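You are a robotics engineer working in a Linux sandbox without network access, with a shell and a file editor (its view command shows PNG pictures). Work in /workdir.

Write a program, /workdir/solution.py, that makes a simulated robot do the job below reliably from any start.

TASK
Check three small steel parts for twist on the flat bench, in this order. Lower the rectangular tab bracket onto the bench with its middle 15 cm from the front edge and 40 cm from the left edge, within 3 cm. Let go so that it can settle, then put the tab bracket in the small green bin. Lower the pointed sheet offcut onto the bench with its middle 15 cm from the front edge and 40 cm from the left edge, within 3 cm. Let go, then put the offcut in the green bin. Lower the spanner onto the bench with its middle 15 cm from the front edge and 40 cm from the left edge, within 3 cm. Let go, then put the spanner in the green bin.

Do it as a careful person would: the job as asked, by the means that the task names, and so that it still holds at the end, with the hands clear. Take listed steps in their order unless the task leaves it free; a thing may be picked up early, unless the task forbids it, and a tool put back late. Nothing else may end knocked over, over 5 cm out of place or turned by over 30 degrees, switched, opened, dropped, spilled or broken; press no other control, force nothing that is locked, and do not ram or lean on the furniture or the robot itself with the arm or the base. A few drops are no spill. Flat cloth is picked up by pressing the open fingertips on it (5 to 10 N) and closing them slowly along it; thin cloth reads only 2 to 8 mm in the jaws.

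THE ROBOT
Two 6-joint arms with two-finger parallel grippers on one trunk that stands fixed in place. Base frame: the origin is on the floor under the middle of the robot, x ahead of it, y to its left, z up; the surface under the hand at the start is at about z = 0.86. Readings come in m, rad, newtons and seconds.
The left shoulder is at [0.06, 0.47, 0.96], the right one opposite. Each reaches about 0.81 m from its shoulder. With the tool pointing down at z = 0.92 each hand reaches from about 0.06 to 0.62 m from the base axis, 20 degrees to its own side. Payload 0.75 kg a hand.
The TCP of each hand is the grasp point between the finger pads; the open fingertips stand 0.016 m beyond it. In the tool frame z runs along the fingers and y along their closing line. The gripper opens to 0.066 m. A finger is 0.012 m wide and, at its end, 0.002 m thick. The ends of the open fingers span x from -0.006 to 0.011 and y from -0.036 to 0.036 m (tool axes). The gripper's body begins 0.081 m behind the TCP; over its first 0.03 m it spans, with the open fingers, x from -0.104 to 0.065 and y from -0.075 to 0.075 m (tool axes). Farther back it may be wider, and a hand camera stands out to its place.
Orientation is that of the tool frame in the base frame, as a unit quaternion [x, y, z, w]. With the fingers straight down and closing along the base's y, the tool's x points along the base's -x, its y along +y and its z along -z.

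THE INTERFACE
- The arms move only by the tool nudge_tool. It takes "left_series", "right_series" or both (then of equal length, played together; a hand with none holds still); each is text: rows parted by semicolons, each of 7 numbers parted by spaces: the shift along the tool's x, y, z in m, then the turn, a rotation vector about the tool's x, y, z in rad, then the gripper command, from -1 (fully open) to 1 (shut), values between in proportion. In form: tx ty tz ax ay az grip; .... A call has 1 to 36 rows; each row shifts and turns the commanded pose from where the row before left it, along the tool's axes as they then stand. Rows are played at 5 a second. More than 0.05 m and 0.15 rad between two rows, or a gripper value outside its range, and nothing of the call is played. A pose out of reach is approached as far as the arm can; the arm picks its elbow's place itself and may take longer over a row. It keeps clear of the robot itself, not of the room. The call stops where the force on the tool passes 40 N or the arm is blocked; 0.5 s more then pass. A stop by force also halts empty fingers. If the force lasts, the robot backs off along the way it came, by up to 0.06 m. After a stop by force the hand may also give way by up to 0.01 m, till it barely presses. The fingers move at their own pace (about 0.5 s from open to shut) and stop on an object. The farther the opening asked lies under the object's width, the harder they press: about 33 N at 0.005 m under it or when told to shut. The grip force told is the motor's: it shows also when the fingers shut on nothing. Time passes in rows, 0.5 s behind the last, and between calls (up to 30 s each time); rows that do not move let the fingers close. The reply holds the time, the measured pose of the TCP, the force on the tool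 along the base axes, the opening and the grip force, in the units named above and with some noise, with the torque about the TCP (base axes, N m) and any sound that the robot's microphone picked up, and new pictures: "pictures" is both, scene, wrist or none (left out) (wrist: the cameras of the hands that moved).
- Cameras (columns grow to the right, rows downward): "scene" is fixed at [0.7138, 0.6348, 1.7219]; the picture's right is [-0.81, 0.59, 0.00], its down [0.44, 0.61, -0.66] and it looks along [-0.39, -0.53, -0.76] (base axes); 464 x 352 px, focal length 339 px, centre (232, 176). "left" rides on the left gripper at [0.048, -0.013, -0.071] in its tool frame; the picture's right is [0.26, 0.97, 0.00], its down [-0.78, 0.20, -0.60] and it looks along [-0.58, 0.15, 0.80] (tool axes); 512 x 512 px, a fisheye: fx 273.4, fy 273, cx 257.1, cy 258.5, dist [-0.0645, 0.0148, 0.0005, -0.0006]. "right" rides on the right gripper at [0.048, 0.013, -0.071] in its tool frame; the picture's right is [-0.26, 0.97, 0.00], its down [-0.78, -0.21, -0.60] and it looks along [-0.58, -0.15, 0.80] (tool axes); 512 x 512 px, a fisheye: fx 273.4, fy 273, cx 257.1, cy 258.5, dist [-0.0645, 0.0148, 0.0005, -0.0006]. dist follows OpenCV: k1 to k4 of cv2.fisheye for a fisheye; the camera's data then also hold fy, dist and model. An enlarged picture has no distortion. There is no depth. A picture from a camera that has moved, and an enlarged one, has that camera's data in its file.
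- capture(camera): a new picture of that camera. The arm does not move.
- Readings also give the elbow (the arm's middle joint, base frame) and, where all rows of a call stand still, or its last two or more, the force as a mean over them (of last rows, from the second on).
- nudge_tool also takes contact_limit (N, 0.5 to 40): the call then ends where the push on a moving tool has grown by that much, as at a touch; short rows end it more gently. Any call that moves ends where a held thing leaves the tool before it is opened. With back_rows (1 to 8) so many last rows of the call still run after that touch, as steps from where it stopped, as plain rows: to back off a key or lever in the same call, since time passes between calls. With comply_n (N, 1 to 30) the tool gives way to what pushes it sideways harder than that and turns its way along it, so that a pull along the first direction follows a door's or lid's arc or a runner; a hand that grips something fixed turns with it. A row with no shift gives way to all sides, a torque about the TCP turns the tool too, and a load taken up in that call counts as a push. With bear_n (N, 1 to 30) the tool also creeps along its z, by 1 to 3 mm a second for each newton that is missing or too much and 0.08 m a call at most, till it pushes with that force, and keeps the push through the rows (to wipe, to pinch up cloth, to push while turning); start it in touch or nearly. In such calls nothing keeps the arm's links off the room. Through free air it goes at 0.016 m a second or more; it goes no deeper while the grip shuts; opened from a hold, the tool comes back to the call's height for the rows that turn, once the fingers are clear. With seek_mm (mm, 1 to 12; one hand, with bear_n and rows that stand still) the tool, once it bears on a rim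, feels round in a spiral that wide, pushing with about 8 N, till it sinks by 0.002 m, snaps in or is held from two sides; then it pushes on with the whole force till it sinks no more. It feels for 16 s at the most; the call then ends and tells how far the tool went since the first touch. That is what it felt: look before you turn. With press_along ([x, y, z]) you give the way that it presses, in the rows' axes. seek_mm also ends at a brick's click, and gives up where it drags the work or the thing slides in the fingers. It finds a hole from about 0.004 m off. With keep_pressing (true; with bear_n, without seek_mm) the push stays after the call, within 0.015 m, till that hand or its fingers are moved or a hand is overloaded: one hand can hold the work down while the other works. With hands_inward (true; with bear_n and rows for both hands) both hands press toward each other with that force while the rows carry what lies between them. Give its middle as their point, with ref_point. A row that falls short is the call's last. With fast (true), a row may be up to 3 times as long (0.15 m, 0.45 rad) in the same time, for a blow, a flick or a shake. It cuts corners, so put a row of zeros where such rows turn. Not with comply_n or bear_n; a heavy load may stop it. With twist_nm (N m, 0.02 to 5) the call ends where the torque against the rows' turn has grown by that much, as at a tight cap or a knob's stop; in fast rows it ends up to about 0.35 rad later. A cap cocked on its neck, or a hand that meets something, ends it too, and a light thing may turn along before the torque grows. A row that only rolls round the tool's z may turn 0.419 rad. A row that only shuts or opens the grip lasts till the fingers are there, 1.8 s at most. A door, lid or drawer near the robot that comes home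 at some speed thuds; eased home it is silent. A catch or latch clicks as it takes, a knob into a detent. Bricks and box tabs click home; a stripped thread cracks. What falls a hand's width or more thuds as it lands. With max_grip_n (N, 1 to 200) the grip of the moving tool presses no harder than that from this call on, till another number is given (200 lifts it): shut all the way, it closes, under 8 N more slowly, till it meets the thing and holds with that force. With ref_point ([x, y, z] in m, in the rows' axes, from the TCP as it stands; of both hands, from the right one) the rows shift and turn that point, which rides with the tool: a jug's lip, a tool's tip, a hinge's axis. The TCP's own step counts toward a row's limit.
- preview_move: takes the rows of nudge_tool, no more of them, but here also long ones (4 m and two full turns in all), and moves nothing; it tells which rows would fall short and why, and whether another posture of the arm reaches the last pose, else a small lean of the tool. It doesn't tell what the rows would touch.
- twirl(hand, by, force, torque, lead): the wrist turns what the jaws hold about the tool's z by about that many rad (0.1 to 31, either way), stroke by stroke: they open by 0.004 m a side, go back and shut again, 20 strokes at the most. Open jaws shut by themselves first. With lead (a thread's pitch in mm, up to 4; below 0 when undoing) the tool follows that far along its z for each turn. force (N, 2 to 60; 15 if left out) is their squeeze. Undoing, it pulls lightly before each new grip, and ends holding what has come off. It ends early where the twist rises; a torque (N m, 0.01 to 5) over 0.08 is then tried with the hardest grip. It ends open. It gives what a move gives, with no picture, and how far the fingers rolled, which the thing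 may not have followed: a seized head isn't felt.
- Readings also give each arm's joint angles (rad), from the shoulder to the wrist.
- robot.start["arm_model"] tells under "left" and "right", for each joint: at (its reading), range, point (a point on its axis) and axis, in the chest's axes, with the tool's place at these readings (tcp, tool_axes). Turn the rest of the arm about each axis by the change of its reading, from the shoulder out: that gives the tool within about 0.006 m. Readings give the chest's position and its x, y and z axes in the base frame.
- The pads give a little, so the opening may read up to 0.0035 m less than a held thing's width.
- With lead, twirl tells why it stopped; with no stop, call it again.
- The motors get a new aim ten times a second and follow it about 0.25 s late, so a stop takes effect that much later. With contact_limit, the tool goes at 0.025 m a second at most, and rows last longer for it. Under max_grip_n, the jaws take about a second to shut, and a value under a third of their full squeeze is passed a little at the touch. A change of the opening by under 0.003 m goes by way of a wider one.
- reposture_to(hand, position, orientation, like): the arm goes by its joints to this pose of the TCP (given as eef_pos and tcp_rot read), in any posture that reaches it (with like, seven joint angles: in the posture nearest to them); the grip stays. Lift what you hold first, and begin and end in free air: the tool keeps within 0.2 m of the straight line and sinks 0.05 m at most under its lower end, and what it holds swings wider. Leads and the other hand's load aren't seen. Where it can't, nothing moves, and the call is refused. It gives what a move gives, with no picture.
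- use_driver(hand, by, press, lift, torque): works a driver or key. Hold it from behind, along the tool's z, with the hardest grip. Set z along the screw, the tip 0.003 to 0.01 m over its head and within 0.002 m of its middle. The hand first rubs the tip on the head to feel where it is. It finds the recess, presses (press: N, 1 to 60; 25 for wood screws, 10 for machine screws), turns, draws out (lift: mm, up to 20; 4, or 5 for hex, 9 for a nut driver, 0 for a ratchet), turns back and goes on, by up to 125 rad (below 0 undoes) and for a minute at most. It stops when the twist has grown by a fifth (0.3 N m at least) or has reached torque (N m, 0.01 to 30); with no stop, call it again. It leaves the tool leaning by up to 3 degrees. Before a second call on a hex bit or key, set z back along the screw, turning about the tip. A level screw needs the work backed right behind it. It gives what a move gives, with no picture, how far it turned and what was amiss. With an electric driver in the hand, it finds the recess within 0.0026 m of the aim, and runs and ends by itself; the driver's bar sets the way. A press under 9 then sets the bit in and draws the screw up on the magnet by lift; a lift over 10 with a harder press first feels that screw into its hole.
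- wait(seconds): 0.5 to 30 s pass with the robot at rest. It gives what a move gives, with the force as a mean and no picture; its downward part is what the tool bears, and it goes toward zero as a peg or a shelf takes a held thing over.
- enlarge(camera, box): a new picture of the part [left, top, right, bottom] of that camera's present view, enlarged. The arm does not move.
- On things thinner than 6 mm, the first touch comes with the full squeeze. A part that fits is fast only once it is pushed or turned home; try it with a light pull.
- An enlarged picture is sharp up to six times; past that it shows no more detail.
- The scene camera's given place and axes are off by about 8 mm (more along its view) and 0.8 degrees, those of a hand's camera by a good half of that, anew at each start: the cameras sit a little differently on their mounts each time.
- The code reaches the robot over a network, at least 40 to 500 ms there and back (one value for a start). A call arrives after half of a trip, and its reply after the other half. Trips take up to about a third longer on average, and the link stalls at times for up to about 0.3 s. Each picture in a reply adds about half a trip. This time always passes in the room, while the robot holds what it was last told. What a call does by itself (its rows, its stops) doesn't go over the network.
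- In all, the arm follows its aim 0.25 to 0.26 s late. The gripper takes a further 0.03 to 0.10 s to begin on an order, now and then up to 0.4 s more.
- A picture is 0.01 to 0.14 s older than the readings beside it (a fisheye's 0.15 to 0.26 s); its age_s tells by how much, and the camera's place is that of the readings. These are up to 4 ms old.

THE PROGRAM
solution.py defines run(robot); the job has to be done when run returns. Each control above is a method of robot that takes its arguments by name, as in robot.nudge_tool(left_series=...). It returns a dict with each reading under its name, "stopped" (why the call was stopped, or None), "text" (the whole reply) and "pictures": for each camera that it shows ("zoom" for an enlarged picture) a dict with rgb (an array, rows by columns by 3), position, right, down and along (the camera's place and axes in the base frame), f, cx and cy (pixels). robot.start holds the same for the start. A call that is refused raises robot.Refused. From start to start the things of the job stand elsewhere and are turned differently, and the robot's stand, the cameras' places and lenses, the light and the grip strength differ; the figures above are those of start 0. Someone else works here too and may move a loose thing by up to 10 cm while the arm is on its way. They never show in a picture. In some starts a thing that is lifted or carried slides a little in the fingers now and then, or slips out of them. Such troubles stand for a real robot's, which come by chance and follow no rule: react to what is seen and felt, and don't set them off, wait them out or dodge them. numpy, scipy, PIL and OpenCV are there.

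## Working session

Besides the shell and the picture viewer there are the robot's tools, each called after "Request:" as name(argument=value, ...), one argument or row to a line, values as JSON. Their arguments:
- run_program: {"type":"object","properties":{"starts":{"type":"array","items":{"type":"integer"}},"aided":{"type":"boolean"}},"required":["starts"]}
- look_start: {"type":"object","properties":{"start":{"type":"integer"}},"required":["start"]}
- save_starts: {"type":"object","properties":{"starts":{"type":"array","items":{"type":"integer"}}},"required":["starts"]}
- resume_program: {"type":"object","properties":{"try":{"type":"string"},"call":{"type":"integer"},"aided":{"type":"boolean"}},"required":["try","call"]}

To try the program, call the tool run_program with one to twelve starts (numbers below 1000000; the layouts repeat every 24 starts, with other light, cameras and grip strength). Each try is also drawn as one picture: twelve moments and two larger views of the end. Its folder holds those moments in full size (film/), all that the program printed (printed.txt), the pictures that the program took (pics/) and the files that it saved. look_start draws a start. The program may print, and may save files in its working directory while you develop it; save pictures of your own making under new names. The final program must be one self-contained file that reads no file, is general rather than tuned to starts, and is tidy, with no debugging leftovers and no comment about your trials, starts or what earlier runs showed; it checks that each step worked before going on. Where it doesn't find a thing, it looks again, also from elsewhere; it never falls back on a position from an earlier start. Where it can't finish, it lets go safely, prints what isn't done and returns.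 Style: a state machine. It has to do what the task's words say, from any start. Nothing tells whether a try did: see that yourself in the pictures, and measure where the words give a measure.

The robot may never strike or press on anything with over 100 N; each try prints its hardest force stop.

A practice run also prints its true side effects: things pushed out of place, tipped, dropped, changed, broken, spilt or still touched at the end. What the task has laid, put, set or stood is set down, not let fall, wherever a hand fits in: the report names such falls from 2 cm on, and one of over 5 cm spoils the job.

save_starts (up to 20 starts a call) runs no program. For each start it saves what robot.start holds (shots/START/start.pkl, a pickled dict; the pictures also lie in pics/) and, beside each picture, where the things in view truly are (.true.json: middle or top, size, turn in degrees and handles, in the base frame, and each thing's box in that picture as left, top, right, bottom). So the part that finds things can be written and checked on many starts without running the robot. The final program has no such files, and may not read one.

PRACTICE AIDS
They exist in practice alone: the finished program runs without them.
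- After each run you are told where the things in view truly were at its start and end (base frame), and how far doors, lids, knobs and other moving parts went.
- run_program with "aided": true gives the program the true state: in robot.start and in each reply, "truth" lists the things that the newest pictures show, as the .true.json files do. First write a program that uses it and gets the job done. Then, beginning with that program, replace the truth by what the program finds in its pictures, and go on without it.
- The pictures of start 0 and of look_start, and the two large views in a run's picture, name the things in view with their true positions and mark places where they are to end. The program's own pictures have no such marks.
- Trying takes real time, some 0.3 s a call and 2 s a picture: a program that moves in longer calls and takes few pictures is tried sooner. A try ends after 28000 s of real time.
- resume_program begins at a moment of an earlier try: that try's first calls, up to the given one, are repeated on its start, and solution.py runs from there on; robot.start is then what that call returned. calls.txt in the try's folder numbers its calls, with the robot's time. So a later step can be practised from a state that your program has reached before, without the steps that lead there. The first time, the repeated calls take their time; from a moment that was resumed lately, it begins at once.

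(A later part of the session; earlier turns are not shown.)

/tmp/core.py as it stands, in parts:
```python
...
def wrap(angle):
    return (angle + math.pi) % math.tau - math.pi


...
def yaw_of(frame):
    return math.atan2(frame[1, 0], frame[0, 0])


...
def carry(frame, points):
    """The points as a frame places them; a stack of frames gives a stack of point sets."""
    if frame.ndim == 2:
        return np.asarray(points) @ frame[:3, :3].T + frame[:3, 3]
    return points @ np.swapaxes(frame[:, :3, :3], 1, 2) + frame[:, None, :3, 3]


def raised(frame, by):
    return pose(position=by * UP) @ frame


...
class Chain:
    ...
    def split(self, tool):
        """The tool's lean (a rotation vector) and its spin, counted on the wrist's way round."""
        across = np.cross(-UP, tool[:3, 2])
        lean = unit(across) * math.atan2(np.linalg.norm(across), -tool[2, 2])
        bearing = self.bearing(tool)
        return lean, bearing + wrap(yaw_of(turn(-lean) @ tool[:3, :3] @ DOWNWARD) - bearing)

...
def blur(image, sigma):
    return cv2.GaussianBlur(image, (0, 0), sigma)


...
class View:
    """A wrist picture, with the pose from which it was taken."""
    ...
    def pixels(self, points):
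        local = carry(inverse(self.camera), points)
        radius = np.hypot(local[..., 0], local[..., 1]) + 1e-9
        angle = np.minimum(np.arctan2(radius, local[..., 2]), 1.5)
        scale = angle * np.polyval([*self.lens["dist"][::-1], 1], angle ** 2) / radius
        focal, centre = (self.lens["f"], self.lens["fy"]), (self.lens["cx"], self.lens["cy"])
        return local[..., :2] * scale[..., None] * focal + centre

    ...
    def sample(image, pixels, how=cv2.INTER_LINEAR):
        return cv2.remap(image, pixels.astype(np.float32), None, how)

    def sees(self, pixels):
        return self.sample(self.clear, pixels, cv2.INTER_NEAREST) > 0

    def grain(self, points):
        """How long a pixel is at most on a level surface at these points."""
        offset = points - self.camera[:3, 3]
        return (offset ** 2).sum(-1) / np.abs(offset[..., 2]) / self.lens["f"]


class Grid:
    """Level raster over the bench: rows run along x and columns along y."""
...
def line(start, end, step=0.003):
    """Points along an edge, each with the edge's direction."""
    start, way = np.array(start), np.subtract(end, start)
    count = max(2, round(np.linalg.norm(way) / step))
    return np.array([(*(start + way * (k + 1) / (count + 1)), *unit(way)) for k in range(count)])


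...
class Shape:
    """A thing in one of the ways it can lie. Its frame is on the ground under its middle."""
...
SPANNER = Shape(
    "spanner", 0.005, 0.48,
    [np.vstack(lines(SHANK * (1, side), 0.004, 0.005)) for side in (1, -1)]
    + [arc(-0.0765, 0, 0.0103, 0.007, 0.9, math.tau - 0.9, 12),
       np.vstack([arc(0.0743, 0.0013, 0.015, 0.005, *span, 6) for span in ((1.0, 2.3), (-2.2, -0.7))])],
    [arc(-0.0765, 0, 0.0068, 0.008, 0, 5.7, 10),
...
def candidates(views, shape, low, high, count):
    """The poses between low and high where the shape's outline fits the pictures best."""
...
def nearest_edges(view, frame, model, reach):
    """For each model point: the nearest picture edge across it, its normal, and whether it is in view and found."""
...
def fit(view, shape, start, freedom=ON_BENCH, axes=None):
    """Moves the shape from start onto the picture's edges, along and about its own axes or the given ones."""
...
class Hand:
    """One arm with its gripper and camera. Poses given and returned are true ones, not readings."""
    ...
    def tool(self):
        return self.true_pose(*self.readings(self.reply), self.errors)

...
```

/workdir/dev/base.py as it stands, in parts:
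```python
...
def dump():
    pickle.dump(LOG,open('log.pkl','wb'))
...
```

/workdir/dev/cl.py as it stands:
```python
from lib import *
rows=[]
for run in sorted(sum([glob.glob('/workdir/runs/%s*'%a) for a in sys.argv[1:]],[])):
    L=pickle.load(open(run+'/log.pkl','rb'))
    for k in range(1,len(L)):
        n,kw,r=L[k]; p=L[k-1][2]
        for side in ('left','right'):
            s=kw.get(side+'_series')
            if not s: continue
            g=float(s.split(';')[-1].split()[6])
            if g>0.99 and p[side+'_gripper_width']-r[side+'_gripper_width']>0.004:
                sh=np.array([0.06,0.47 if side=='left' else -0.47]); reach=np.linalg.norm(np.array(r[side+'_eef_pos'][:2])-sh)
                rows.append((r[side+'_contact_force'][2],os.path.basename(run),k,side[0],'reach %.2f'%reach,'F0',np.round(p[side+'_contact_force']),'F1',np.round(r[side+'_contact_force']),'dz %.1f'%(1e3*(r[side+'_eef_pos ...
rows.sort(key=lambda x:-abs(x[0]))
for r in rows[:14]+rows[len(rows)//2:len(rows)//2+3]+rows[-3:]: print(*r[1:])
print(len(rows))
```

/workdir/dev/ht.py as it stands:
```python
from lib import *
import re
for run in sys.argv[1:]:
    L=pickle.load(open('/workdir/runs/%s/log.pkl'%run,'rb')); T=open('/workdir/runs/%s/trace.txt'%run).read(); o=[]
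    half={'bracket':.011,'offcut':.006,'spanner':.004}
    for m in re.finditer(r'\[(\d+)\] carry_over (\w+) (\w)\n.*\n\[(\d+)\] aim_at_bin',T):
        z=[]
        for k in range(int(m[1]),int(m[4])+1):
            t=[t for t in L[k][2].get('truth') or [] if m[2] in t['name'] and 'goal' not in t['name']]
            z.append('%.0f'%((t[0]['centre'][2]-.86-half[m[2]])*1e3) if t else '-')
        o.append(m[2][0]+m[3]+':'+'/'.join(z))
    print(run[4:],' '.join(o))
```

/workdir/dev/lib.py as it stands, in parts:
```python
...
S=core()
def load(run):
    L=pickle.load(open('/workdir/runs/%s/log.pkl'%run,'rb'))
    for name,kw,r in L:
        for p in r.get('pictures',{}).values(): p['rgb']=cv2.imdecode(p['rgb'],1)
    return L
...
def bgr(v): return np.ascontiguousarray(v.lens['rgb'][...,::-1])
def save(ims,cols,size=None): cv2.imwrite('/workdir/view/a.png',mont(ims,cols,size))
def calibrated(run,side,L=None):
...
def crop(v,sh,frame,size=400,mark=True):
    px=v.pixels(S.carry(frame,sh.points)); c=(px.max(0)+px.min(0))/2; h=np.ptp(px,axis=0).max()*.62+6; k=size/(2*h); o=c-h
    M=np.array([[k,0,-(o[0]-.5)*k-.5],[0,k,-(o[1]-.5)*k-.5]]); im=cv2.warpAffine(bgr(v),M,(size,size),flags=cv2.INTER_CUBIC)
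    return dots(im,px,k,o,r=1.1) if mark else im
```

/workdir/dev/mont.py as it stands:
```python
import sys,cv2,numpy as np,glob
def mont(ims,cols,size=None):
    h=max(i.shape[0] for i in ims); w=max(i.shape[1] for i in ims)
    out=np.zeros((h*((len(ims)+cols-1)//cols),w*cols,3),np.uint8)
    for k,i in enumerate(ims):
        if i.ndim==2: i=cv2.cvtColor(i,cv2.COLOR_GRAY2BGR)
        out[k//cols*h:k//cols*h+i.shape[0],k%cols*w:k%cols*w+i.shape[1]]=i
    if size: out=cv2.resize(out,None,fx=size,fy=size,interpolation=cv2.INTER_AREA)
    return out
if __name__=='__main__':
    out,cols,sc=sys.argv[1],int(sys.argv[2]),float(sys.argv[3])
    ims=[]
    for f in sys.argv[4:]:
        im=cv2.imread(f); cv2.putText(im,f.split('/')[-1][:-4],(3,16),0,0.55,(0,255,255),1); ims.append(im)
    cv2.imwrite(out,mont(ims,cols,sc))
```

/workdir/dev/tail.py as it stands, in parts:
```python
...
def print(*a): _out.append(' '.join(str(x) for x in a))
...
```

```bash
cd /workdir/dev && cat mv.py | head -40; python mv.py $(cd ../runs; ls -d 015_*) 2>&1 | tail -40; python cl.py 015 | head -5; python ht.py $(cd ../runs; ls -d 015_*) | cut -c1-200
```

```text
from lib import *
# true movements of things, by call
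for run in sys.argv[1:]:
    L=pickle.load(open('/workdir/runs/%s/log.pkl'%run,'rb')); last={}; o=[]
    for k,(n,kw,r) in enumerate(L):
        for t in r.get('truth') or []:
            nm=t['name'].split()[-1]
            if nm not in ('bin','bracket','offcut','spanner') or 'goal' in t['name']: continue
            c=np.array(t['centre']); held=any(r[s+'_grip_force']>5 for s in ('left','right'))
            if nm in last:
                k0,c0,y0,h0=last[nm]; d=np.linalg.norm(c-c0); dy=abs(S.wrap(np.radians(t['yaw']-y0)))
                near=min(np.linalg.norm(c-r[s+'_eef_pos']) for s in ('left','right'))<.07 and held
                if (d>.0018 or dy>.025) and (nm=='bin' or not (near or h0)): o.append('%s %d-%d %.0fmm %.0fdeg'%(nm,k0,k,d*1e3,np.degrees(dy)))
            else: near=False
            last[nm]=(k,c,t['yaw'],near)
    print(run,'; '.join(o))
015_start16 offcut 87-88 2mm 0deg; offcut 115-116 4mm 0deg
015_start18 bin 177-178 2mm 1deg
015_start19 
015_start20 bracket 64-65 4mm 1deg; bin 64-65 3mm 1deg; bin 124-125 2mm 0deg; spanner 127-128 90mm 1deg
015_start21 offcut 122-123 2mm 1deg
015_start22 offcut 92-93 2mm 0deg; offcut 122-123 4mm 2deg
015_start23 
015_start25 bracket 31-32 3mm 0deg; bracket 65-66 4mm 1deg; bin 123-124 2mm 1deg; offcut 124-125 2mm 2deg
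015_start30 bracket 31-32 3mm 1deg; spanner 90-91 71mm 3deg; bin 114-115 2mm 0deg; offcut 115-116 2mm 0deg; bin 191-192 4mm 0deg
015_start34 
015_start4 bracket 31-32 3mm 0deg; bin 118-119 2mm 0deg; bin 124-125 3mm 0deg
015_start41 bin 70-71 87mm 0deg; bracket 100-101 2mm 0deg; bin 162-163 3mm 0deg
015_start18 136 l reach 0.43 F0 [-1.  0.  9.] F1 [10. -3. 14.] dz -0.1 w 0.0354 0.0128 28.9 
015_start30 76 l reach 0.27 F0 [ 1.  1. 11.] F1 [-1.  0. 12.] dz 0.2 w 0.0244 0.0014 31.0 
015_start20 143 l reach 0.28 F0 [ 4.  1. 12.] F1 [-0.  2. 12.] dz -0.1 w 0.0355 0.0126 33.0 
015_start23 186 l reach 0.45 F0 [-2. -1. 10.] F1 [ 3. -0. 12.] dz 0.0 w 0.0353 0.0126 29.7 
015_start23 244 r reach 0.57 F0 [ 6. 12. 10.] F1 [10. 16. 11.] dz -0.3 w 0.0364 0.0133 30.2 
start16 bl:82/93 ol:82/76 sl:85/96
start18 bl:88/93 ol:88/91 sl:89/101/107
start19 bl:84/96 ol:85/91 sl:84/91
start20 bl:89/94/96 ol:88/93 sl:88/107
start21 bl:85/92 ol:85/89 sl:85/101/101
start22 bl:89/93 ol:91/93 sl:88/113
start23 br:87/87 ol:87/88 sr:88/92
start25 bl:92/107/103 ol:93/96 sl:88/116/121
start30 bl:85/86 ol:77/83/83 sl:79/81
start34 bl:85/91 ol:84/80 sl:88/107/109
start4 bl:82/83 ol:85/86 sr:92/91
start41 br:86/95 br:126/102 ol:86/94 sl:85/112
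```

```bash
cd /workdir/dev && cat ev.py | head -40; cat > harvest.py <<'E'
# views with a spanner truth (on the bench or in the bin), with the errors known at the time
from lib import *
out=[]
for run in sorted(glob.glob('/workdir/runs/01[345]_*')):
    name=os.path.basename(run); L=load(name); ev=pickle.load(open(run+'/ev.pkl','rb'))
    err={}
    for e in ev: err.setdefault(e[2],e[5]); 
    last={}
    for k,(n,kw,r) in enumerate(L):
        for t in r.get('truth') or []:
            nm=t['name'].split()[-1]
            if nm in ('bin','bracket','offcut','spanner') and 'goal' not in t['name']: last[nm]=dict(t,k=k)
        if k==0: continue
        for side in ('left','right'):
            if side in r.get('pictures',{}) and side in err:
                rr={a:b for a,b in r.items() if a not in('truth','text')}; rr['pictures']={side:dict(r['pictures'][side],rgb=cv2.imencode('.png',r['pictures'][side]['rgb'])[1])}
                out.append((name,k,side,rr,err[side],dict(last)))
pickle.dump(out,open('/tmp/harvest.pkl','wb')); print(len(out)); print(out[20][5])
st={}
for run in sorted(glob.glob('/workdir/runs/01[345]_*')):
    r=pickle.load(open(run+'/log.pkl','rb'))[0][2]; st[os.path.basename(run)]={a:b for a,b in r.items() if a!='pictures'}
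pickle.dump(st,open('/tmp/harvest_starts.pkl','wb'))
E
python harvest.py
```

```text
from lib import *
# ev.py RUN call call ... : crops with the fit overlay
run=sys.argv[1]; L=load(run); E=pickle.load(open('/workdir/runs/%s/ev.pkl'%run,'rb'))
class R: start=L[0][2]
ims=[]; full='-f' in sys.argv; raw='-r' in sys.argv
for k in [int(a) for a in sys.argv[2:] if a[0]!='-']:
    es=[e for e in E if e[1]==k]; r=L[k][2]; side=es[0][2] if es else list(r['pictures'])[0]
    h=S.Hand(R,side); h.errors=(es or [e for e in E if e[2]==side][-1:])[0][5]; v=S.View(h,r); es=[e for e in es if e[4]]
    if full or not es:
        im=bgr(v)
        for e in es:
            if not raw: overlay(v,S.SHAPES[e[3]][e[4][0]],e[4][1],im,r=.7)
        im=cv2.resize(im,(400,400),interpolation=cv2.INTER_AREA)
    else: e=es[0]; im=crop(v,S.SHAPES[e[3]][e[4][0]],e[4][1],400,not raw)
    cv2.putText(im,str(k),(3,16),0,.6,(0,255,255),1); ims.append(im)
save(ims,min(4,len(ims)))
2234
{'bracket': {'name': 'steel tab bracket', 'centre': [0.362, 0.001, 0.958], 'size': [0.07, 0.032, 0.022], 'yaw': -180.0, 'tilt': 1, 'foot_top_z': [0.946, 0.97], 'k': 45}, 'bin': {'name': 'small green bin', 'centre': [0.449, -0.111, 0.89], 'size': [0.19, 0.14, 0.06], 'yaw': -169.0, 'tilt': 0, 'foot_top_z': [0.86, 0.92], 'k': 45}, 'offcut': {'name': 'steel offcut', 'centre': [0.352, 0.123, 0.866], 'size': [0.075, 0.031, 0.012], 'yaw': -90.0, 'tilt': 0, 'foot_top_z': [0.86, 0.872], 'k': 45}, 'spanner': {'name': 'spanner', 'centre': [0.396, 0.441, 0.864], 'size': [0.174, 0.03, 0.009], 'yaw': -90.0, 'tilt': 1, 'foot_top_z': [0.858, 0.869], 'handles': [[0.395, 0.44, 0.864]], 'k': 45}}
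```

```bash
cd /workdir/dev && cat > disc.py <<'E'
from lib import *
import multiprocessing as mp
cv2.setNumThreads(1)
H=pickle.load(open('/tmp/harvest.pkl','rb')); ST=pickle.load(open('/tmp/harvest_starts.pkl','rb'))
def view_of(i):
    name,k,side,r,err,T=H[i]
    class R: start=ST[name]
    h=S.Hand(R,side); h.errors=err
    r=dict(r,pictures={side:dict(r['pictures'][side],rgb=cv2.imdecode(r['pictures'][side]['rgb'],1))})
    return S.View(h,r),T,r[side+'_grip_force']>5
def shares(view,shape,frame):
    groups=shape.edges+shape.details; model=np.vstack(groups); pixel=np.linalg.norm(frame[:3,3]-view.camera[:3,3])/view.lens['f']
    t,n,vis,found=S.nearest_edges(view,frame,model,max(2,.001/pixel)); g=((view.pixels(S.carry(frame,model[:,:3]))-t)*n).sum(1)
    return found&(np.abs(g)<max(.9,.0007/pixel)),vis,np.where(found,g*pixel,np.nan),pixel
def one(i):
    v,T,held=view_of(i); out=[]
    if 'spanner' not in T: return out
    t=T['spanner']; c=np.array(t['centre']); 
    if held and np.linalg.norm(c-v.tool[:3,3])<.06: return out
    nad=v.tool[:2,3]
    cands=S.candidates([v],S.SPANNER,nad-.125,nad+.125,6)
    if v.grain(c)<.0022 and np.abs(c[:2]-nad).max()>.115 and t['k']==H[i][1]: cands+=S.candidates([v],S.SPANNER,c[:2]-.02,c[:2]+.02,3)
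    for f in cands:
        if v.grain(f[:3,3])>=.0022: continue
        inbin='bin' in T and np.linalg.norm(f[:2,3]-T['bin']['centre'][:2])<.05
        s=S.fit(v,S.SPANNER,S.raised(f,.005*inbin))
        if s.seen<.45 or s.quality<.3: continue
        d=np.linalg.norm(s.place-c[:2]); dy=abs(S.wrap(S.yaw_of(s.frame)-np.radians(t['yaw'])))
        out.append((i,s.frame,s.quality,s.seen,d,dy,inbin,*shares(v,S.SPANNER,s.frame)))
    return out
if __name__=='__main__':
    idx=[i for i in range(0,len(H),3)]
    with mp.Pool(2) as p: R=sum(p.map(one,idx,8),[])
    pickle.dump(R,open('/tmp/disc.pkl','wb')); print(len(R))
E
export OMP_NUM_THREADS=1 OPENBLAS_NUM_THREADS=1; time python disc.py
```

```text
1808
real	5m30.884s
user	8m31.843s
sys	0m11.235s
```

```bash
cd /workdir/dev && cat > disc2.py <<'E'
from lib import *
R=pickle.load(open('/tmp/disc.pkl','rb')); sh=S.SPANNER; groups=sh.edges+sh.details; ends=np.cumsum([len(g) for g in groups])[:-1]
def G(r): return np.array([h.sum()/v.sum() if v.mean()>.4 else np.nan for h,v in zip(np.split(r[7],ends),np.split(r[8],ends))])
pos={}
for r in R:
    if r[4]<.012 and r[5]<.12 and (r[0] not in pos or r[2]>pos[r[0]][2]): pos[r[0]]=r
pos=list(pos.values()); neg=[r for r in R if r[4]>.04 or .3<r[5]<2.8]; flip=[r for r in R if r[4]<.03 and r[5]>2.9]
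if __name__=='__main__':
    print(len(pos),len(neg),len(flip))
    for nm,X in (('bench',[r for r in pos if not r[6]]),('bin',[r for r in pos if r[6]]),('neg',[r for r in neg if r[2]>.4 and r[3]>.6]),('flip',flip)):
        g=np.array([G(r) for r in X]); print(nm,len(X),'q',np.percentile([r[2] for r in X if r[3]>.6],[0,5,25,50,75,95,100]).round(2))
        for p in (10,50,90): print('   ',p,np.nanpercentile(g,p,axis=0).round(2))
    P=[r for r in pos if not r[6] and r[3]>.9]
    print('hit rate per point'); hit=np.array([r[7] for r in P]); vis=np.array([r[8] for r in P]); gap=np.array([r[9] for r in P])
    for k,(h,v,g) in enumerate(zip(np.split(hit,ends,1),np.split(vis,ends,1),np.split(gap,ends,1))): print(k,(h.sum(0)/v.sum(0)*10).round().astype(int),(np.nanmedian(g,0)*1e4).round().astype(int))
    for r in sorted([r for r in neg if r[3]>.6],key=lambda r:-r[2])[:12]: print(r[0],'q%.2f s%.2f d%.3f'%(r[2],r[3],r[4]),G(r).round(2),r[1][:2,3].round(2))
E
python disc2.py
```

```text
196 1119 190
bench 187 q [0.3  0.4  0.61 0.7  0.77 0.86 1.  ]
    10 [0.35 0.56 0.17 0.25 0.2  0.22]
    50 [0.61 0.87 0.67 0.75 0.7  0.78]
    90 [1.   1.   1.   0.92 1.   1.  ]
bin 9 q [0.35 0.36 0.43 0.52 0.59 0.71 0.75]
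    10 [0.19 0.14 0.35 0.18 0.09 0.18]
    50 [0.7  0.7  0.53 0.29 0.55 0.56]
    90 [0.89 0.88 0.84 0.67 0.94 0.73]
neg 243 q [0.4  0.4  0.42 0.44 0.47 0.54 0.71]
    10 [0.26 0.24 0.   0.   0.   0.11]
    50 [0.7  0.63 0.17 0.17 0.2  0.33]
    90 [0.96 1.   0.42 0.53 0.5  0.75]
flip 190 q [0.3  0.31 0.34 0.42 0.48 0.55 0.63]
    10 [0.35 0.35 0.08 0.   0.1  0.  ]
    50 [0.65 0.65 0.25 0.17 0.2  0.22]
    90 [0.93 0.95 0.42 0.5  0.4  0.55]
hit rate per point
0 [8 7 7 8 8 8 8 8 7 6 7 7 6 6 6 5 5 4 4 3 2 2 2] [ -2  -3  -2  -1  -2  -1  -2  -3  -4  -4  -5  -5  -5  -5  -6  -6  -7  -8  -8  -9 -11 -11 -12]
1 [7 7 7 7 7 8 8 7 7 8 8 8 9 9 9 9 9 9 9 9 9 9 8] [4 4 3 3 3 2 3 2 1 1 0 0 0 0 0 0 0 0 0 0 2 2 1]
2 [6 6 4 5 5 7 6 7 6 7 7 8] [ 0  0 -4 -3 -1  0 -1  0 -1  1  1  1]
3 [6 8 8 8 5 6 8 7 6 7 7 6] [1 1 1 0 1 1 2 3 0 2 2 2]
4 [6 7 6 7 8 8 7 7 7 6] [-2 -3 -3 -2 -1  0  0 -1 -3 -2]
5 [8 8 7 6 6 7 7 7 5] [1 3 3 4 3 1 1 2 2]
1263 q0.71 s0.67 d0.469 [0.73 0.7   nan 0.56  nan 0.57] [0.36 0.  ]
273 q0.65 s0.67 d0.634 [0.95 0.95 0.17  nan 0.4   nan] [ 0.31 -0.09]
828 q0.60 s0.67 d0.263 [0.83 0.83  nan 0.17  nan 0.5 ] [0.2  0.38]
273 q0.59 s0.67 d0.641 [1.   0.94 0.17  nan 0.1   nan] [ 0.31 -0.1 ]
1791 q0.59 s0.67 d0.351 [0.26 0.76  nan 1.    nan 0.33] [0.19 0.29]
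537 q0.59 s0.83 d0.483 [0.78 1.   0.4  0.17  nan 0.22] [ 0.41 -0.04]
1026 q0.58 s0.67 d0.049 [0.77 0.87 0.17  nan 0.4   nan] [0.4  0.19]
2040 q0.56 s0.67 d0.533 [0.   1.    nan 0.58  nan 0.67] [ 0.47 -0.01]
825 q0.56 s0.67 d0.263 [0.87 0.65  nan 0.17  nan 0.5 ] [0.2  0.38]
261 q0.55 s0.83 d0.362 [0.91 0.62  nan 0.   0.6  0.75] [0.3  0.22]
2148 q0.55 s0.83 d0.057 [1.   0.74 0.17 0.6  0.3   nan] [ 0.43 -0.06]
2019 q0.54 s0.67 d0.534 [0.91 0.39  nan 0.08  nan 0.56] [ 0.34 -0.03]
```

```bash
cd /workdir/dev && cat > avg.py <<'E'
from disc import *
from disc2 import pos
P=sorted([r for r in pos if not r[6] and r[3]>.9 and r[2]>.6],key=lambda r:r[10])
g=S.Grid((-.095,-.024),(.095,.024),.000125,.004); E=0; ims=[]; n=0
for j,r in enumerate(P[:70]):
    v,T,_=view_of(r[0]); px=v.pixels(S.carry(r[1],g.points)); im=v.sample(v.rgb,px,cv2.INTER_CUBIC); ok=v.sees(px)
    s=v.sample(v.smooth,px,cv2.INTER_CUBIC).mean(2); e=np.hypot(*np.gradient(S.blur(s,1.5))); E=E+np.minimum(e/np.percentile(e,95),1.5)*ok; n=n+ok
    if j in (1,12,40): ims.append(np.clip(im,0,255).astype(np.uint8)[...,::-1].transpose(1,0,2)[::-1].copy())
a=E/np.maximum(n,1); a=cv2.cvtColor(np.clip(a/np.percentile(a,99.5)*255,0,255).astype(np.uint8).T[::-1].copy(),cv2.COLOR_GRAY2BGR)
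for p in S.SPANNER.points: cv2.circle(a,(int((p[0]+.095)/.000125),int((.024-p[1])/.000125)),3,(0,0,255),-1)
for x in range(-90,91,10): cv2.putText(a,str(x),(int((x+95)*8)-8,12),0,.4,(0,255,255),1); cv2.line(a,((x+95)*8,14),((x+95)*8,24),(0,255,255))
for y in range(-20,21,5): cv2.putText(a,str(y),(0,int((24-y)*8)+4),0,.4,(0,255,255),1)
cv2.imwrite('/workdir/view/a.png',np.vstack([a]+ims[:2]))
E
python avg.py
```

```text
(no output)
```

View /workdir/view/a.png

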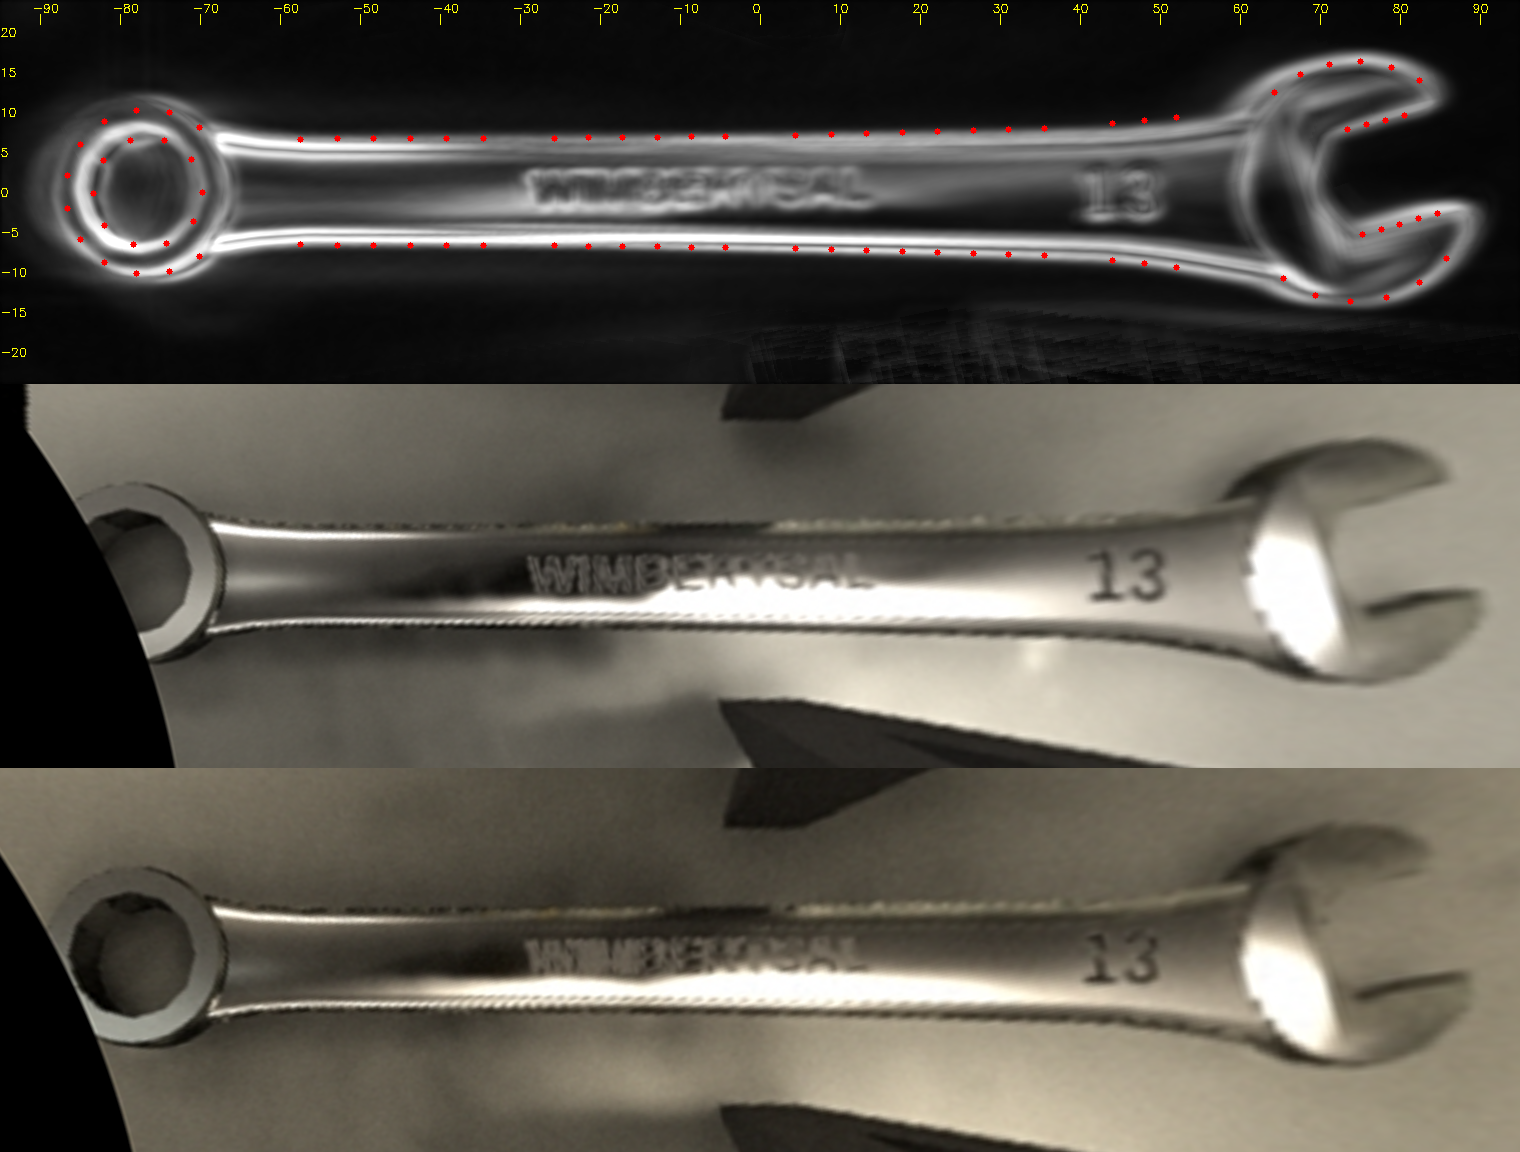

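```bash
cd /workdir/dev && cat > disc3.py <<'E'
from disc import *
from disc2 import pos,neg,flip
from collections import defaultdict
line,lines,arc=S.line,S.lines,S.arc
exec(open('/workdir/dev/spm.py').read())
groups=SP.edges+SP.details; ends=np.cumsum([len(g) for g in groups])[:-1]
def work(a):
    i,X=a; v,T,_=view_of(i); o=[]
    for kind,r in X:
        s=S.fit(v,SP,r[1]); o.append((kind,i,s.frame,s.quality,s.seen,*shares(v,SP,s.frame)))
    return o
if __name__=='__main__':
    D=defaultdict(list)
    for r in pos: D[r[0]].append(('bin' if r[6] else 'bench',r))
    if len(sys.argv)>1:
        for r in neg:
            if r[2]>.38: D[r[0]].append(('neg',r))
        for r in flip:
            if r[2]>.42: D[r[0]].append(('flip',r))
    with mp.Pool(2) as p: R=sum(p.map(work,list(D.items()),8),[])
    pickle.dump((R,ends),open('/tmp/disc3.pkl','wb'))
    P=[r for r in R if r[0]=='bench' and r[4]>.9]
    hit,vis,gap=(np.array([r[k] for r in P]) for k in (5,6,7))
    for k,(h,v,g) in enumerate(zip(np.split(hit,ends,1),np.split(vis,ends,1),np.split(gap,ends,1))): print(k,(h.sum(0)/v.sum(0)*10).round().astype(int),(np.nanmedian(g,0)*1e4).round().astype(int))
    for kind in ('bench','bin','neg','flip'):
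        q=[r[3] for r in R if r[0]==kind and r[4]>.6]
        if q: print(kind,len(q),np.percentile(q,[0,5,10,25,50,75,95,99,100]).round(2))
E
cat > spm.py <<'E'
SHANK = np.array([(-0.064, 0.0063), (-0.030, 0.0062), (0.0, 0.0066), (0.036, 0.0074), (0.056, 0.0087)])
SP = S.Shape("spanner", 0.005, 0.48,
    [np.vstack(lines(SHANK * (1, side), 0.004, 0.005)) for side in (1, -1)]
    + [arc(-0.0765, 0, 0.0103, 0.007, 0.9, math.tau - 0.9, 12),
       np.vstack([arc(0.0743, 0.0013, 0.015, 0.005, *span, 6) for span in ((1.0, 2.3), (-2.2, -0.7))])],
    [arc(-0.0765, 0, 0.007, 0.008, 0, 5.7, 10),
     np.vstack([line((0.071, 0.0072, 0.005), (0.083, 0.0102, 0.005)),
                line((0.073, -0.0059, 0.005), (0.087, -0.0021, 0.005))]),
     np.vstack([arc(0.0743, 0.0013, 0.0142, 0.005, 2.7, 3.8, 6), arc(-0.0765, 0, 0.0103, 0.007, -0.5, 0.5, 4)])],
    S.SPANNER.blocks, S.SPANNER.grips)
E
export OMP_NUM_THREADS=1 OPENBLAS_NUM_THREADS=1; time python disc3.py
```

```text
0 [9 8 8 9 8 8 9 9 9 8 8 8 9 7 7 7 7 7 6 6 5 5 5 5] [-1 -1 -2 -1 -1 -1  0  0  0 -1 -2 -2 -2 -2 -3 -3 -4 -4 -4 -4 -6 -6 -7 -7]
1 [8 9 9 9 9 9 9 9 9 8 9 8 9 9 9 9 9 9 9 9 9 9 9 9] [0 2 1 1 1 1 0 1 2 2 1 1 1 2 1 1 1 1 1 1 2 2 2 1]
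2 [7 7 5 5 6 7 7 6 7 7 8 8] [ 1  0 -3 -4 -1 -1 -2 -1  0  1  0  0]
3 [6 7 8 8 6 6 7 6 6 7 8 7] [0 0 1 0 0 0 2 3 2 1 1 1]
4 [8 8 8 8 8 8 7 7 7 8] [-3 -3 -1 -1  0  1  1  1 -1 -3]
5 [7 7 7 7 6 8 8 7 5] [ 1  2  2  4  2  2  1  0 -1]
6 [4 4 4 5 4 4 7 7 7 5] [-1  0  0 -1  0  0  1  1  0  1]
bench 170 [0.23 0.37 0.46 0.62 0.7  0.8  0.9  0.93 0.93]
bin 8 [0.3  0.32 0.35 0.4  0.58 0.63 0.73 0.76 0.77]
real	0m11.927s
user	0m14.820s
sys	0m0.933s
```

```bash
cd /workdir/dev && cat > spm.py <<'E'
SHANK = np.array([(-0.064, 0.0062, -0.0062), (-0.03, 0.0061, -0.0061), (0.0, 0.0064, -0.0065), (0.036, 0.0069, -0.0073),
                  (0.056, 0.0079, -0.0086)])
SP = S.Shape("spanner", 0.005, 0.48,
    [np.vstack(lines(SHANK[:, (0, side)], 0.004, 0.005)) for side in (1, 2)]
    + [arc(-0.0765, 0, 0.0104, 0.007, 0.5, math.tau - 0.5, 14),
       np.vstack([arc(0.0743, 0.0013, 0.0149, 0.005, *span, 6) for span in ((1.0, 2.3), (-2.2, -0.7))])],
    [arc(-0.0765, 0, 0.007, 0.008, 0, 5.7, 10),
     np.vstack([line((0.071, 0.0074, 0.005), (0.083, 0.0104, 0.005)),
                line((0.073, -0.0057, 0.005), (0.087, -0.0021, 0.005))])],
    S.SPANNER.blocks, S.SPANNER.grips)
E
export OMP_NUM_THREADS=1 OPENBLAS_NUM_THREADS=1; python disc3.py n; cat > disc4.py <<'E'
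from lib import *
R,ends=pickle.load(open('/tmp/disc3.pkl','rb'))
def G(r): return np.array([h.sum()/v.sum() if v.mean()>.4 else np.nan for h,v in zip(np.split(r[5],ends),np.split(r[6],ends))])
def run(r):  # hits with a hit neighbour
    h=r[5]; o=[]
    for hh,v in zip(np.split(h,ends),np.split(r[6],ends)):
        p=np.r_[False,hh,False]; o.append((hh&(p[:-2]|p[2:])).sum()/v.sum() if v.mean()>.4 else np.nan)
    return np.array(o)
F={'mean':lambda g:np.nanmean(g),'unseen.3':lambda g:np.mean(np.nan_to_num(g,nan=.3)),'unseen.15':lambda g:np.mean(np.nan_to_num(g,nan=.15)),
 'min':lambda g:.65*np.nanmean(g)+.35*np.nanmin(g),'geo':lambda g:np.exp(np.nanmean(np.log(g+.05))),'sq':lambda g:np.nanmean(np.sqrt(g))**2,
 'geo.3':lambda g:np.exp(np.mean(np.log(np.nan_to_num(g,nan=.3)+.05))),'geo.4':lambda g:np.exp(np.mean(np.log(np.nan_to_num(g,nan=.4)+.1))),
 'ends':lambda g:np.nanmean(np.r_[np.nanmin(g[:2]),g[2:]])}
for gn,GG in (('plain',G),('runs',run)):
  D={k:[GG(r) for r in R if r[0]==k and r[4]>.6] for k in ('bench','bin','neg','flip')}
  for n,f in F.items():
    q={k:np.array([f(g) for g in D[k]]) for k in D}; ns=np.sort(q['neg'])[::-1]
    print(gn,'%-9s'%n,'top neg',ns[[0,1,2,4,9,19]].round(2),'recall at',[round(float((q['bench']>ns[k]).mean()),2) for k in (0,2,4,9,19)],'flip max %.2f'%q['flip'].max(),'pos',np.percentile(q['bench'],[10,25,50]).round(2))
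print([(r[1],round(r[3],2)) for r in R if r[0]=='bench' and r[4]>.6 and r[3]<.5])
E
python disc4.py
```

```text
0 [9 9 9 9 9 8 9 9 9 8 8 8 8 8 8 9 8 8 8 8 8 8 8 8] [-1 -2 -2 -1 -2 -1 -1  0  0 -1 -2 -2 -2 -2 -2 -2 -3 -3 -2 -3 -4 -4 -4 -2]
1 [ 9  9  9  9  9  9  9  9  9  9  9  9  9  9  9 10  9  9  9  9  9  9  9  9] [-1  1  1  0  0 -1 -1 -1  0  1  2  2  2  2  2  2  2  2  2  2  3  3  3  1]
2 [6 6 7 5 5 6 7 7 6 7 7 7 8 7] [ 0  0  1 -1 -3 -1  0 -1  0  0  2  1  2  3]
3 [6 7 8 8 6 6 7 6 6 8 8 7] [ 1  2  2  1  0 -1  0  0 -1 -1  0  1]
4 [8 9 8 8 8 8 8 7 8 8] [-2 -1  0 -1  0  1  1  0 -1 -2]
5 [8 8 8 8 7 8 8 8 5] [-1  0  1  2  2  2  1  1  0]
bench 174 [0.19 0.43 0.51 0.7  0.8  0.88 0.93 0.96 0.98]
bin 9 [0.33 0.4  0.47 0.58 0.62 0.77 0.86 0.88 0.88]
neg 340 [0.18 0.28 0.31 0.34 0.4  0.44 0.51 0.61 0.8 ]
flip 89 [0.27 0.37 0.4  0.44 0.49 0.52 0.63 0.65 0.66]
plain mean      top neg [0.8  0.64 0.61 0.58 0.54 0.51] recall at [0.54, 0.84, 0.86, 0.89, 0.9] flip max 0.68 pos [0.51 0.7  0.81]
plain unseen.3  top neg [0.72 0.53 0.51 0.49 0.47 0.45] recall at [0.56, 0.88, 0.9, 0.9, 0.9] flip max 0.55 pos [0.48 0.63 0.75]
plain unseen.15 top neg [0.69 0.48 0.48 0.47 0.45 0.44] recall at [0.6, 0.88, 0.88, 0.89, 0.92] flip max 0.50 pos [0.45 0.6  0.75]
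plain min       top neg [0.67 0.62 0.57 0.45 0.43 0.38] recall at [0.55, 0.74, 0.86, 0.87, 0.89] flip max 0.59 pos [0.37 0.57 0.7 ]
plain geo       top neg [0.82 0.69 0.63 0.57 0.53 0.46] recall at [0.53, 0.83, 0.86, 0.87, 0.9] flip max 0.69 pos [0.46 0.71 0.84]
plain sq        top neg [0.79 0.64 0.59 0.55 0.49 0.44] recall at [0.55, 0.83, 0.85, 0.87, 0.9] flip max 0.66 pos [0.46 0.68 0.79]
plain geo.3     top neg [0.71 0.55 0.52 0.49 0.47 0.43] recall at [0.57, 0.86, 0.87, 0.89, 0.91] flip max 0.55 pos [0.45 0.63 0.76]
plain geo.4     top neg [0.8  0.65 0.61 0.58 0.55 0.51] recall at [0.55, 0.86, 0.86, 0.88, 0.9] flip max 0.65 pos [0.54 0.7  0.81]
plain ends      top neg [0.8  0.62 0.58 0.54 0.46 0.42] recall at [0.43, 0.82, 0.83, 0.87, 0.89] flip max 0.58 pos [0.41 0.64 0.77]
runs mean      top neg [0.77 0.62 0.58 0.53 0.49 0.45] recall at [0.53, 0.83, 0.86, 0.87, 0.91] flip max 0.64 pos [0.46 0.66 0.79]
runs unseen.3  top neg [0.69 0.51 0.49 0.46 0.43 0.41] recall at [0.56, 0.86, 0.88, 0.9, 0.91] flip max 0.53 pos [0.43 0.6  0.71]
runs unseen.15 top neg [0.66 0.46 0.46 0.44 0.4  0.37] recall at [0.59, 0.87, 0.88, 0.9, 0.92] flip max 0.48 pos [0.41 0.56 0.71]
runs min       top neg [0.65 0.59 0.57 0.38 0.35 0.32] recall at [0.52, 0.64, 0.86, 0.87, 0.89] flip max 0.57 pos [0.31 0.54 0.66]
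runs geo       top neg [0.79 0.67 0.63 0.45 0.4  0.37] recall at [0.51, 0.79, 0.86, 0.87, 0.89] flip max 0.66 pos [0.35 0.66 0.79]
runs sq        top neg [0.75 0.62 0.58 0.43 0.39 0.35] recall at [0.52, 0.79, 0.86, 0.87, 0.9] flip max 0.63 pos [0.35 0.63 0.76]
runs geo.3     top neg [0.69 0.54 0.52 0.42 0.38 0.36] recall at [0.53, 0.82, 0.86, 0.88, 0.9] flip max 0.54 pos [0.35 0.56 0.71]
runs geo.4     top neg [0.77 0.64 0.61 0.51 0.48 0.46] recall at [0.52, 0.81, 0.86, 0.87, 0.89] flip max 0.63 pos [0.45 0.66 0.79]
runs ends      top neg [0.77 0.59 0.58 0.53 0.38 0.33] recall at [0.46, 0.76, 0.81, 0.88, 0.92] flip max 0.53 pos [0.36 0.6  0.75]
[(174, np.float64(0.48)), (297, np.float64(0.3)), (465, np.float64(0.19)), (717, np.float64(0.28)), (759, np.float64(0.46)), (798, np.float64(0.4)), (1245, np.float64(0.45)), (1296, np.float64(0.46)), (1416, np.float64(0.43)), (1452, np.float64(0.42)), (1464, np.float64(0.32)), (1578, np.float64(0.44)), (1584, np.float64(0.3)), (1722, np.float64(0.45)), (2100, np.float64(0.45)), (2103, np.float64(0.39)), (2163, np.float64(0.42))]/workdir/dev/disc4.py:12: RuntimeWarning: All-NaN slice encountered
  'ends':lambda g:np.nanmean(np.r_[np.nanmin(g[:2]),g[2:]])}
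```

```bash
cd /workdir/dev && cat > disc5.py <<'E'
from disc3 import *
R,_=pickle.load(open('/tmp/disc3.pkl','rb'))
N=sorted([r for r in R if r[0]=='neg' and r[4]>.6],key=lambda r:-r[3])[:5]; P=sorted([r for r in R if r[0]=='bench' and r[4]>.6],key=lambda r:r[3])[0:20:2]
ims=[]
for r in N+P:
    v,T,_=view_of(r[1]); im=crop(v,SP,r[2],300); cv2.putText(im,'%s %d q%.2f s%.2f px%.1f'%(r[0],r[1],r[3],r[4],r[8]*1e3),(3,14),0,.45,(0,255,255),1); ims.append(im)
save(ims,5)
E
python disc5.py
```

```text
(no output)
```

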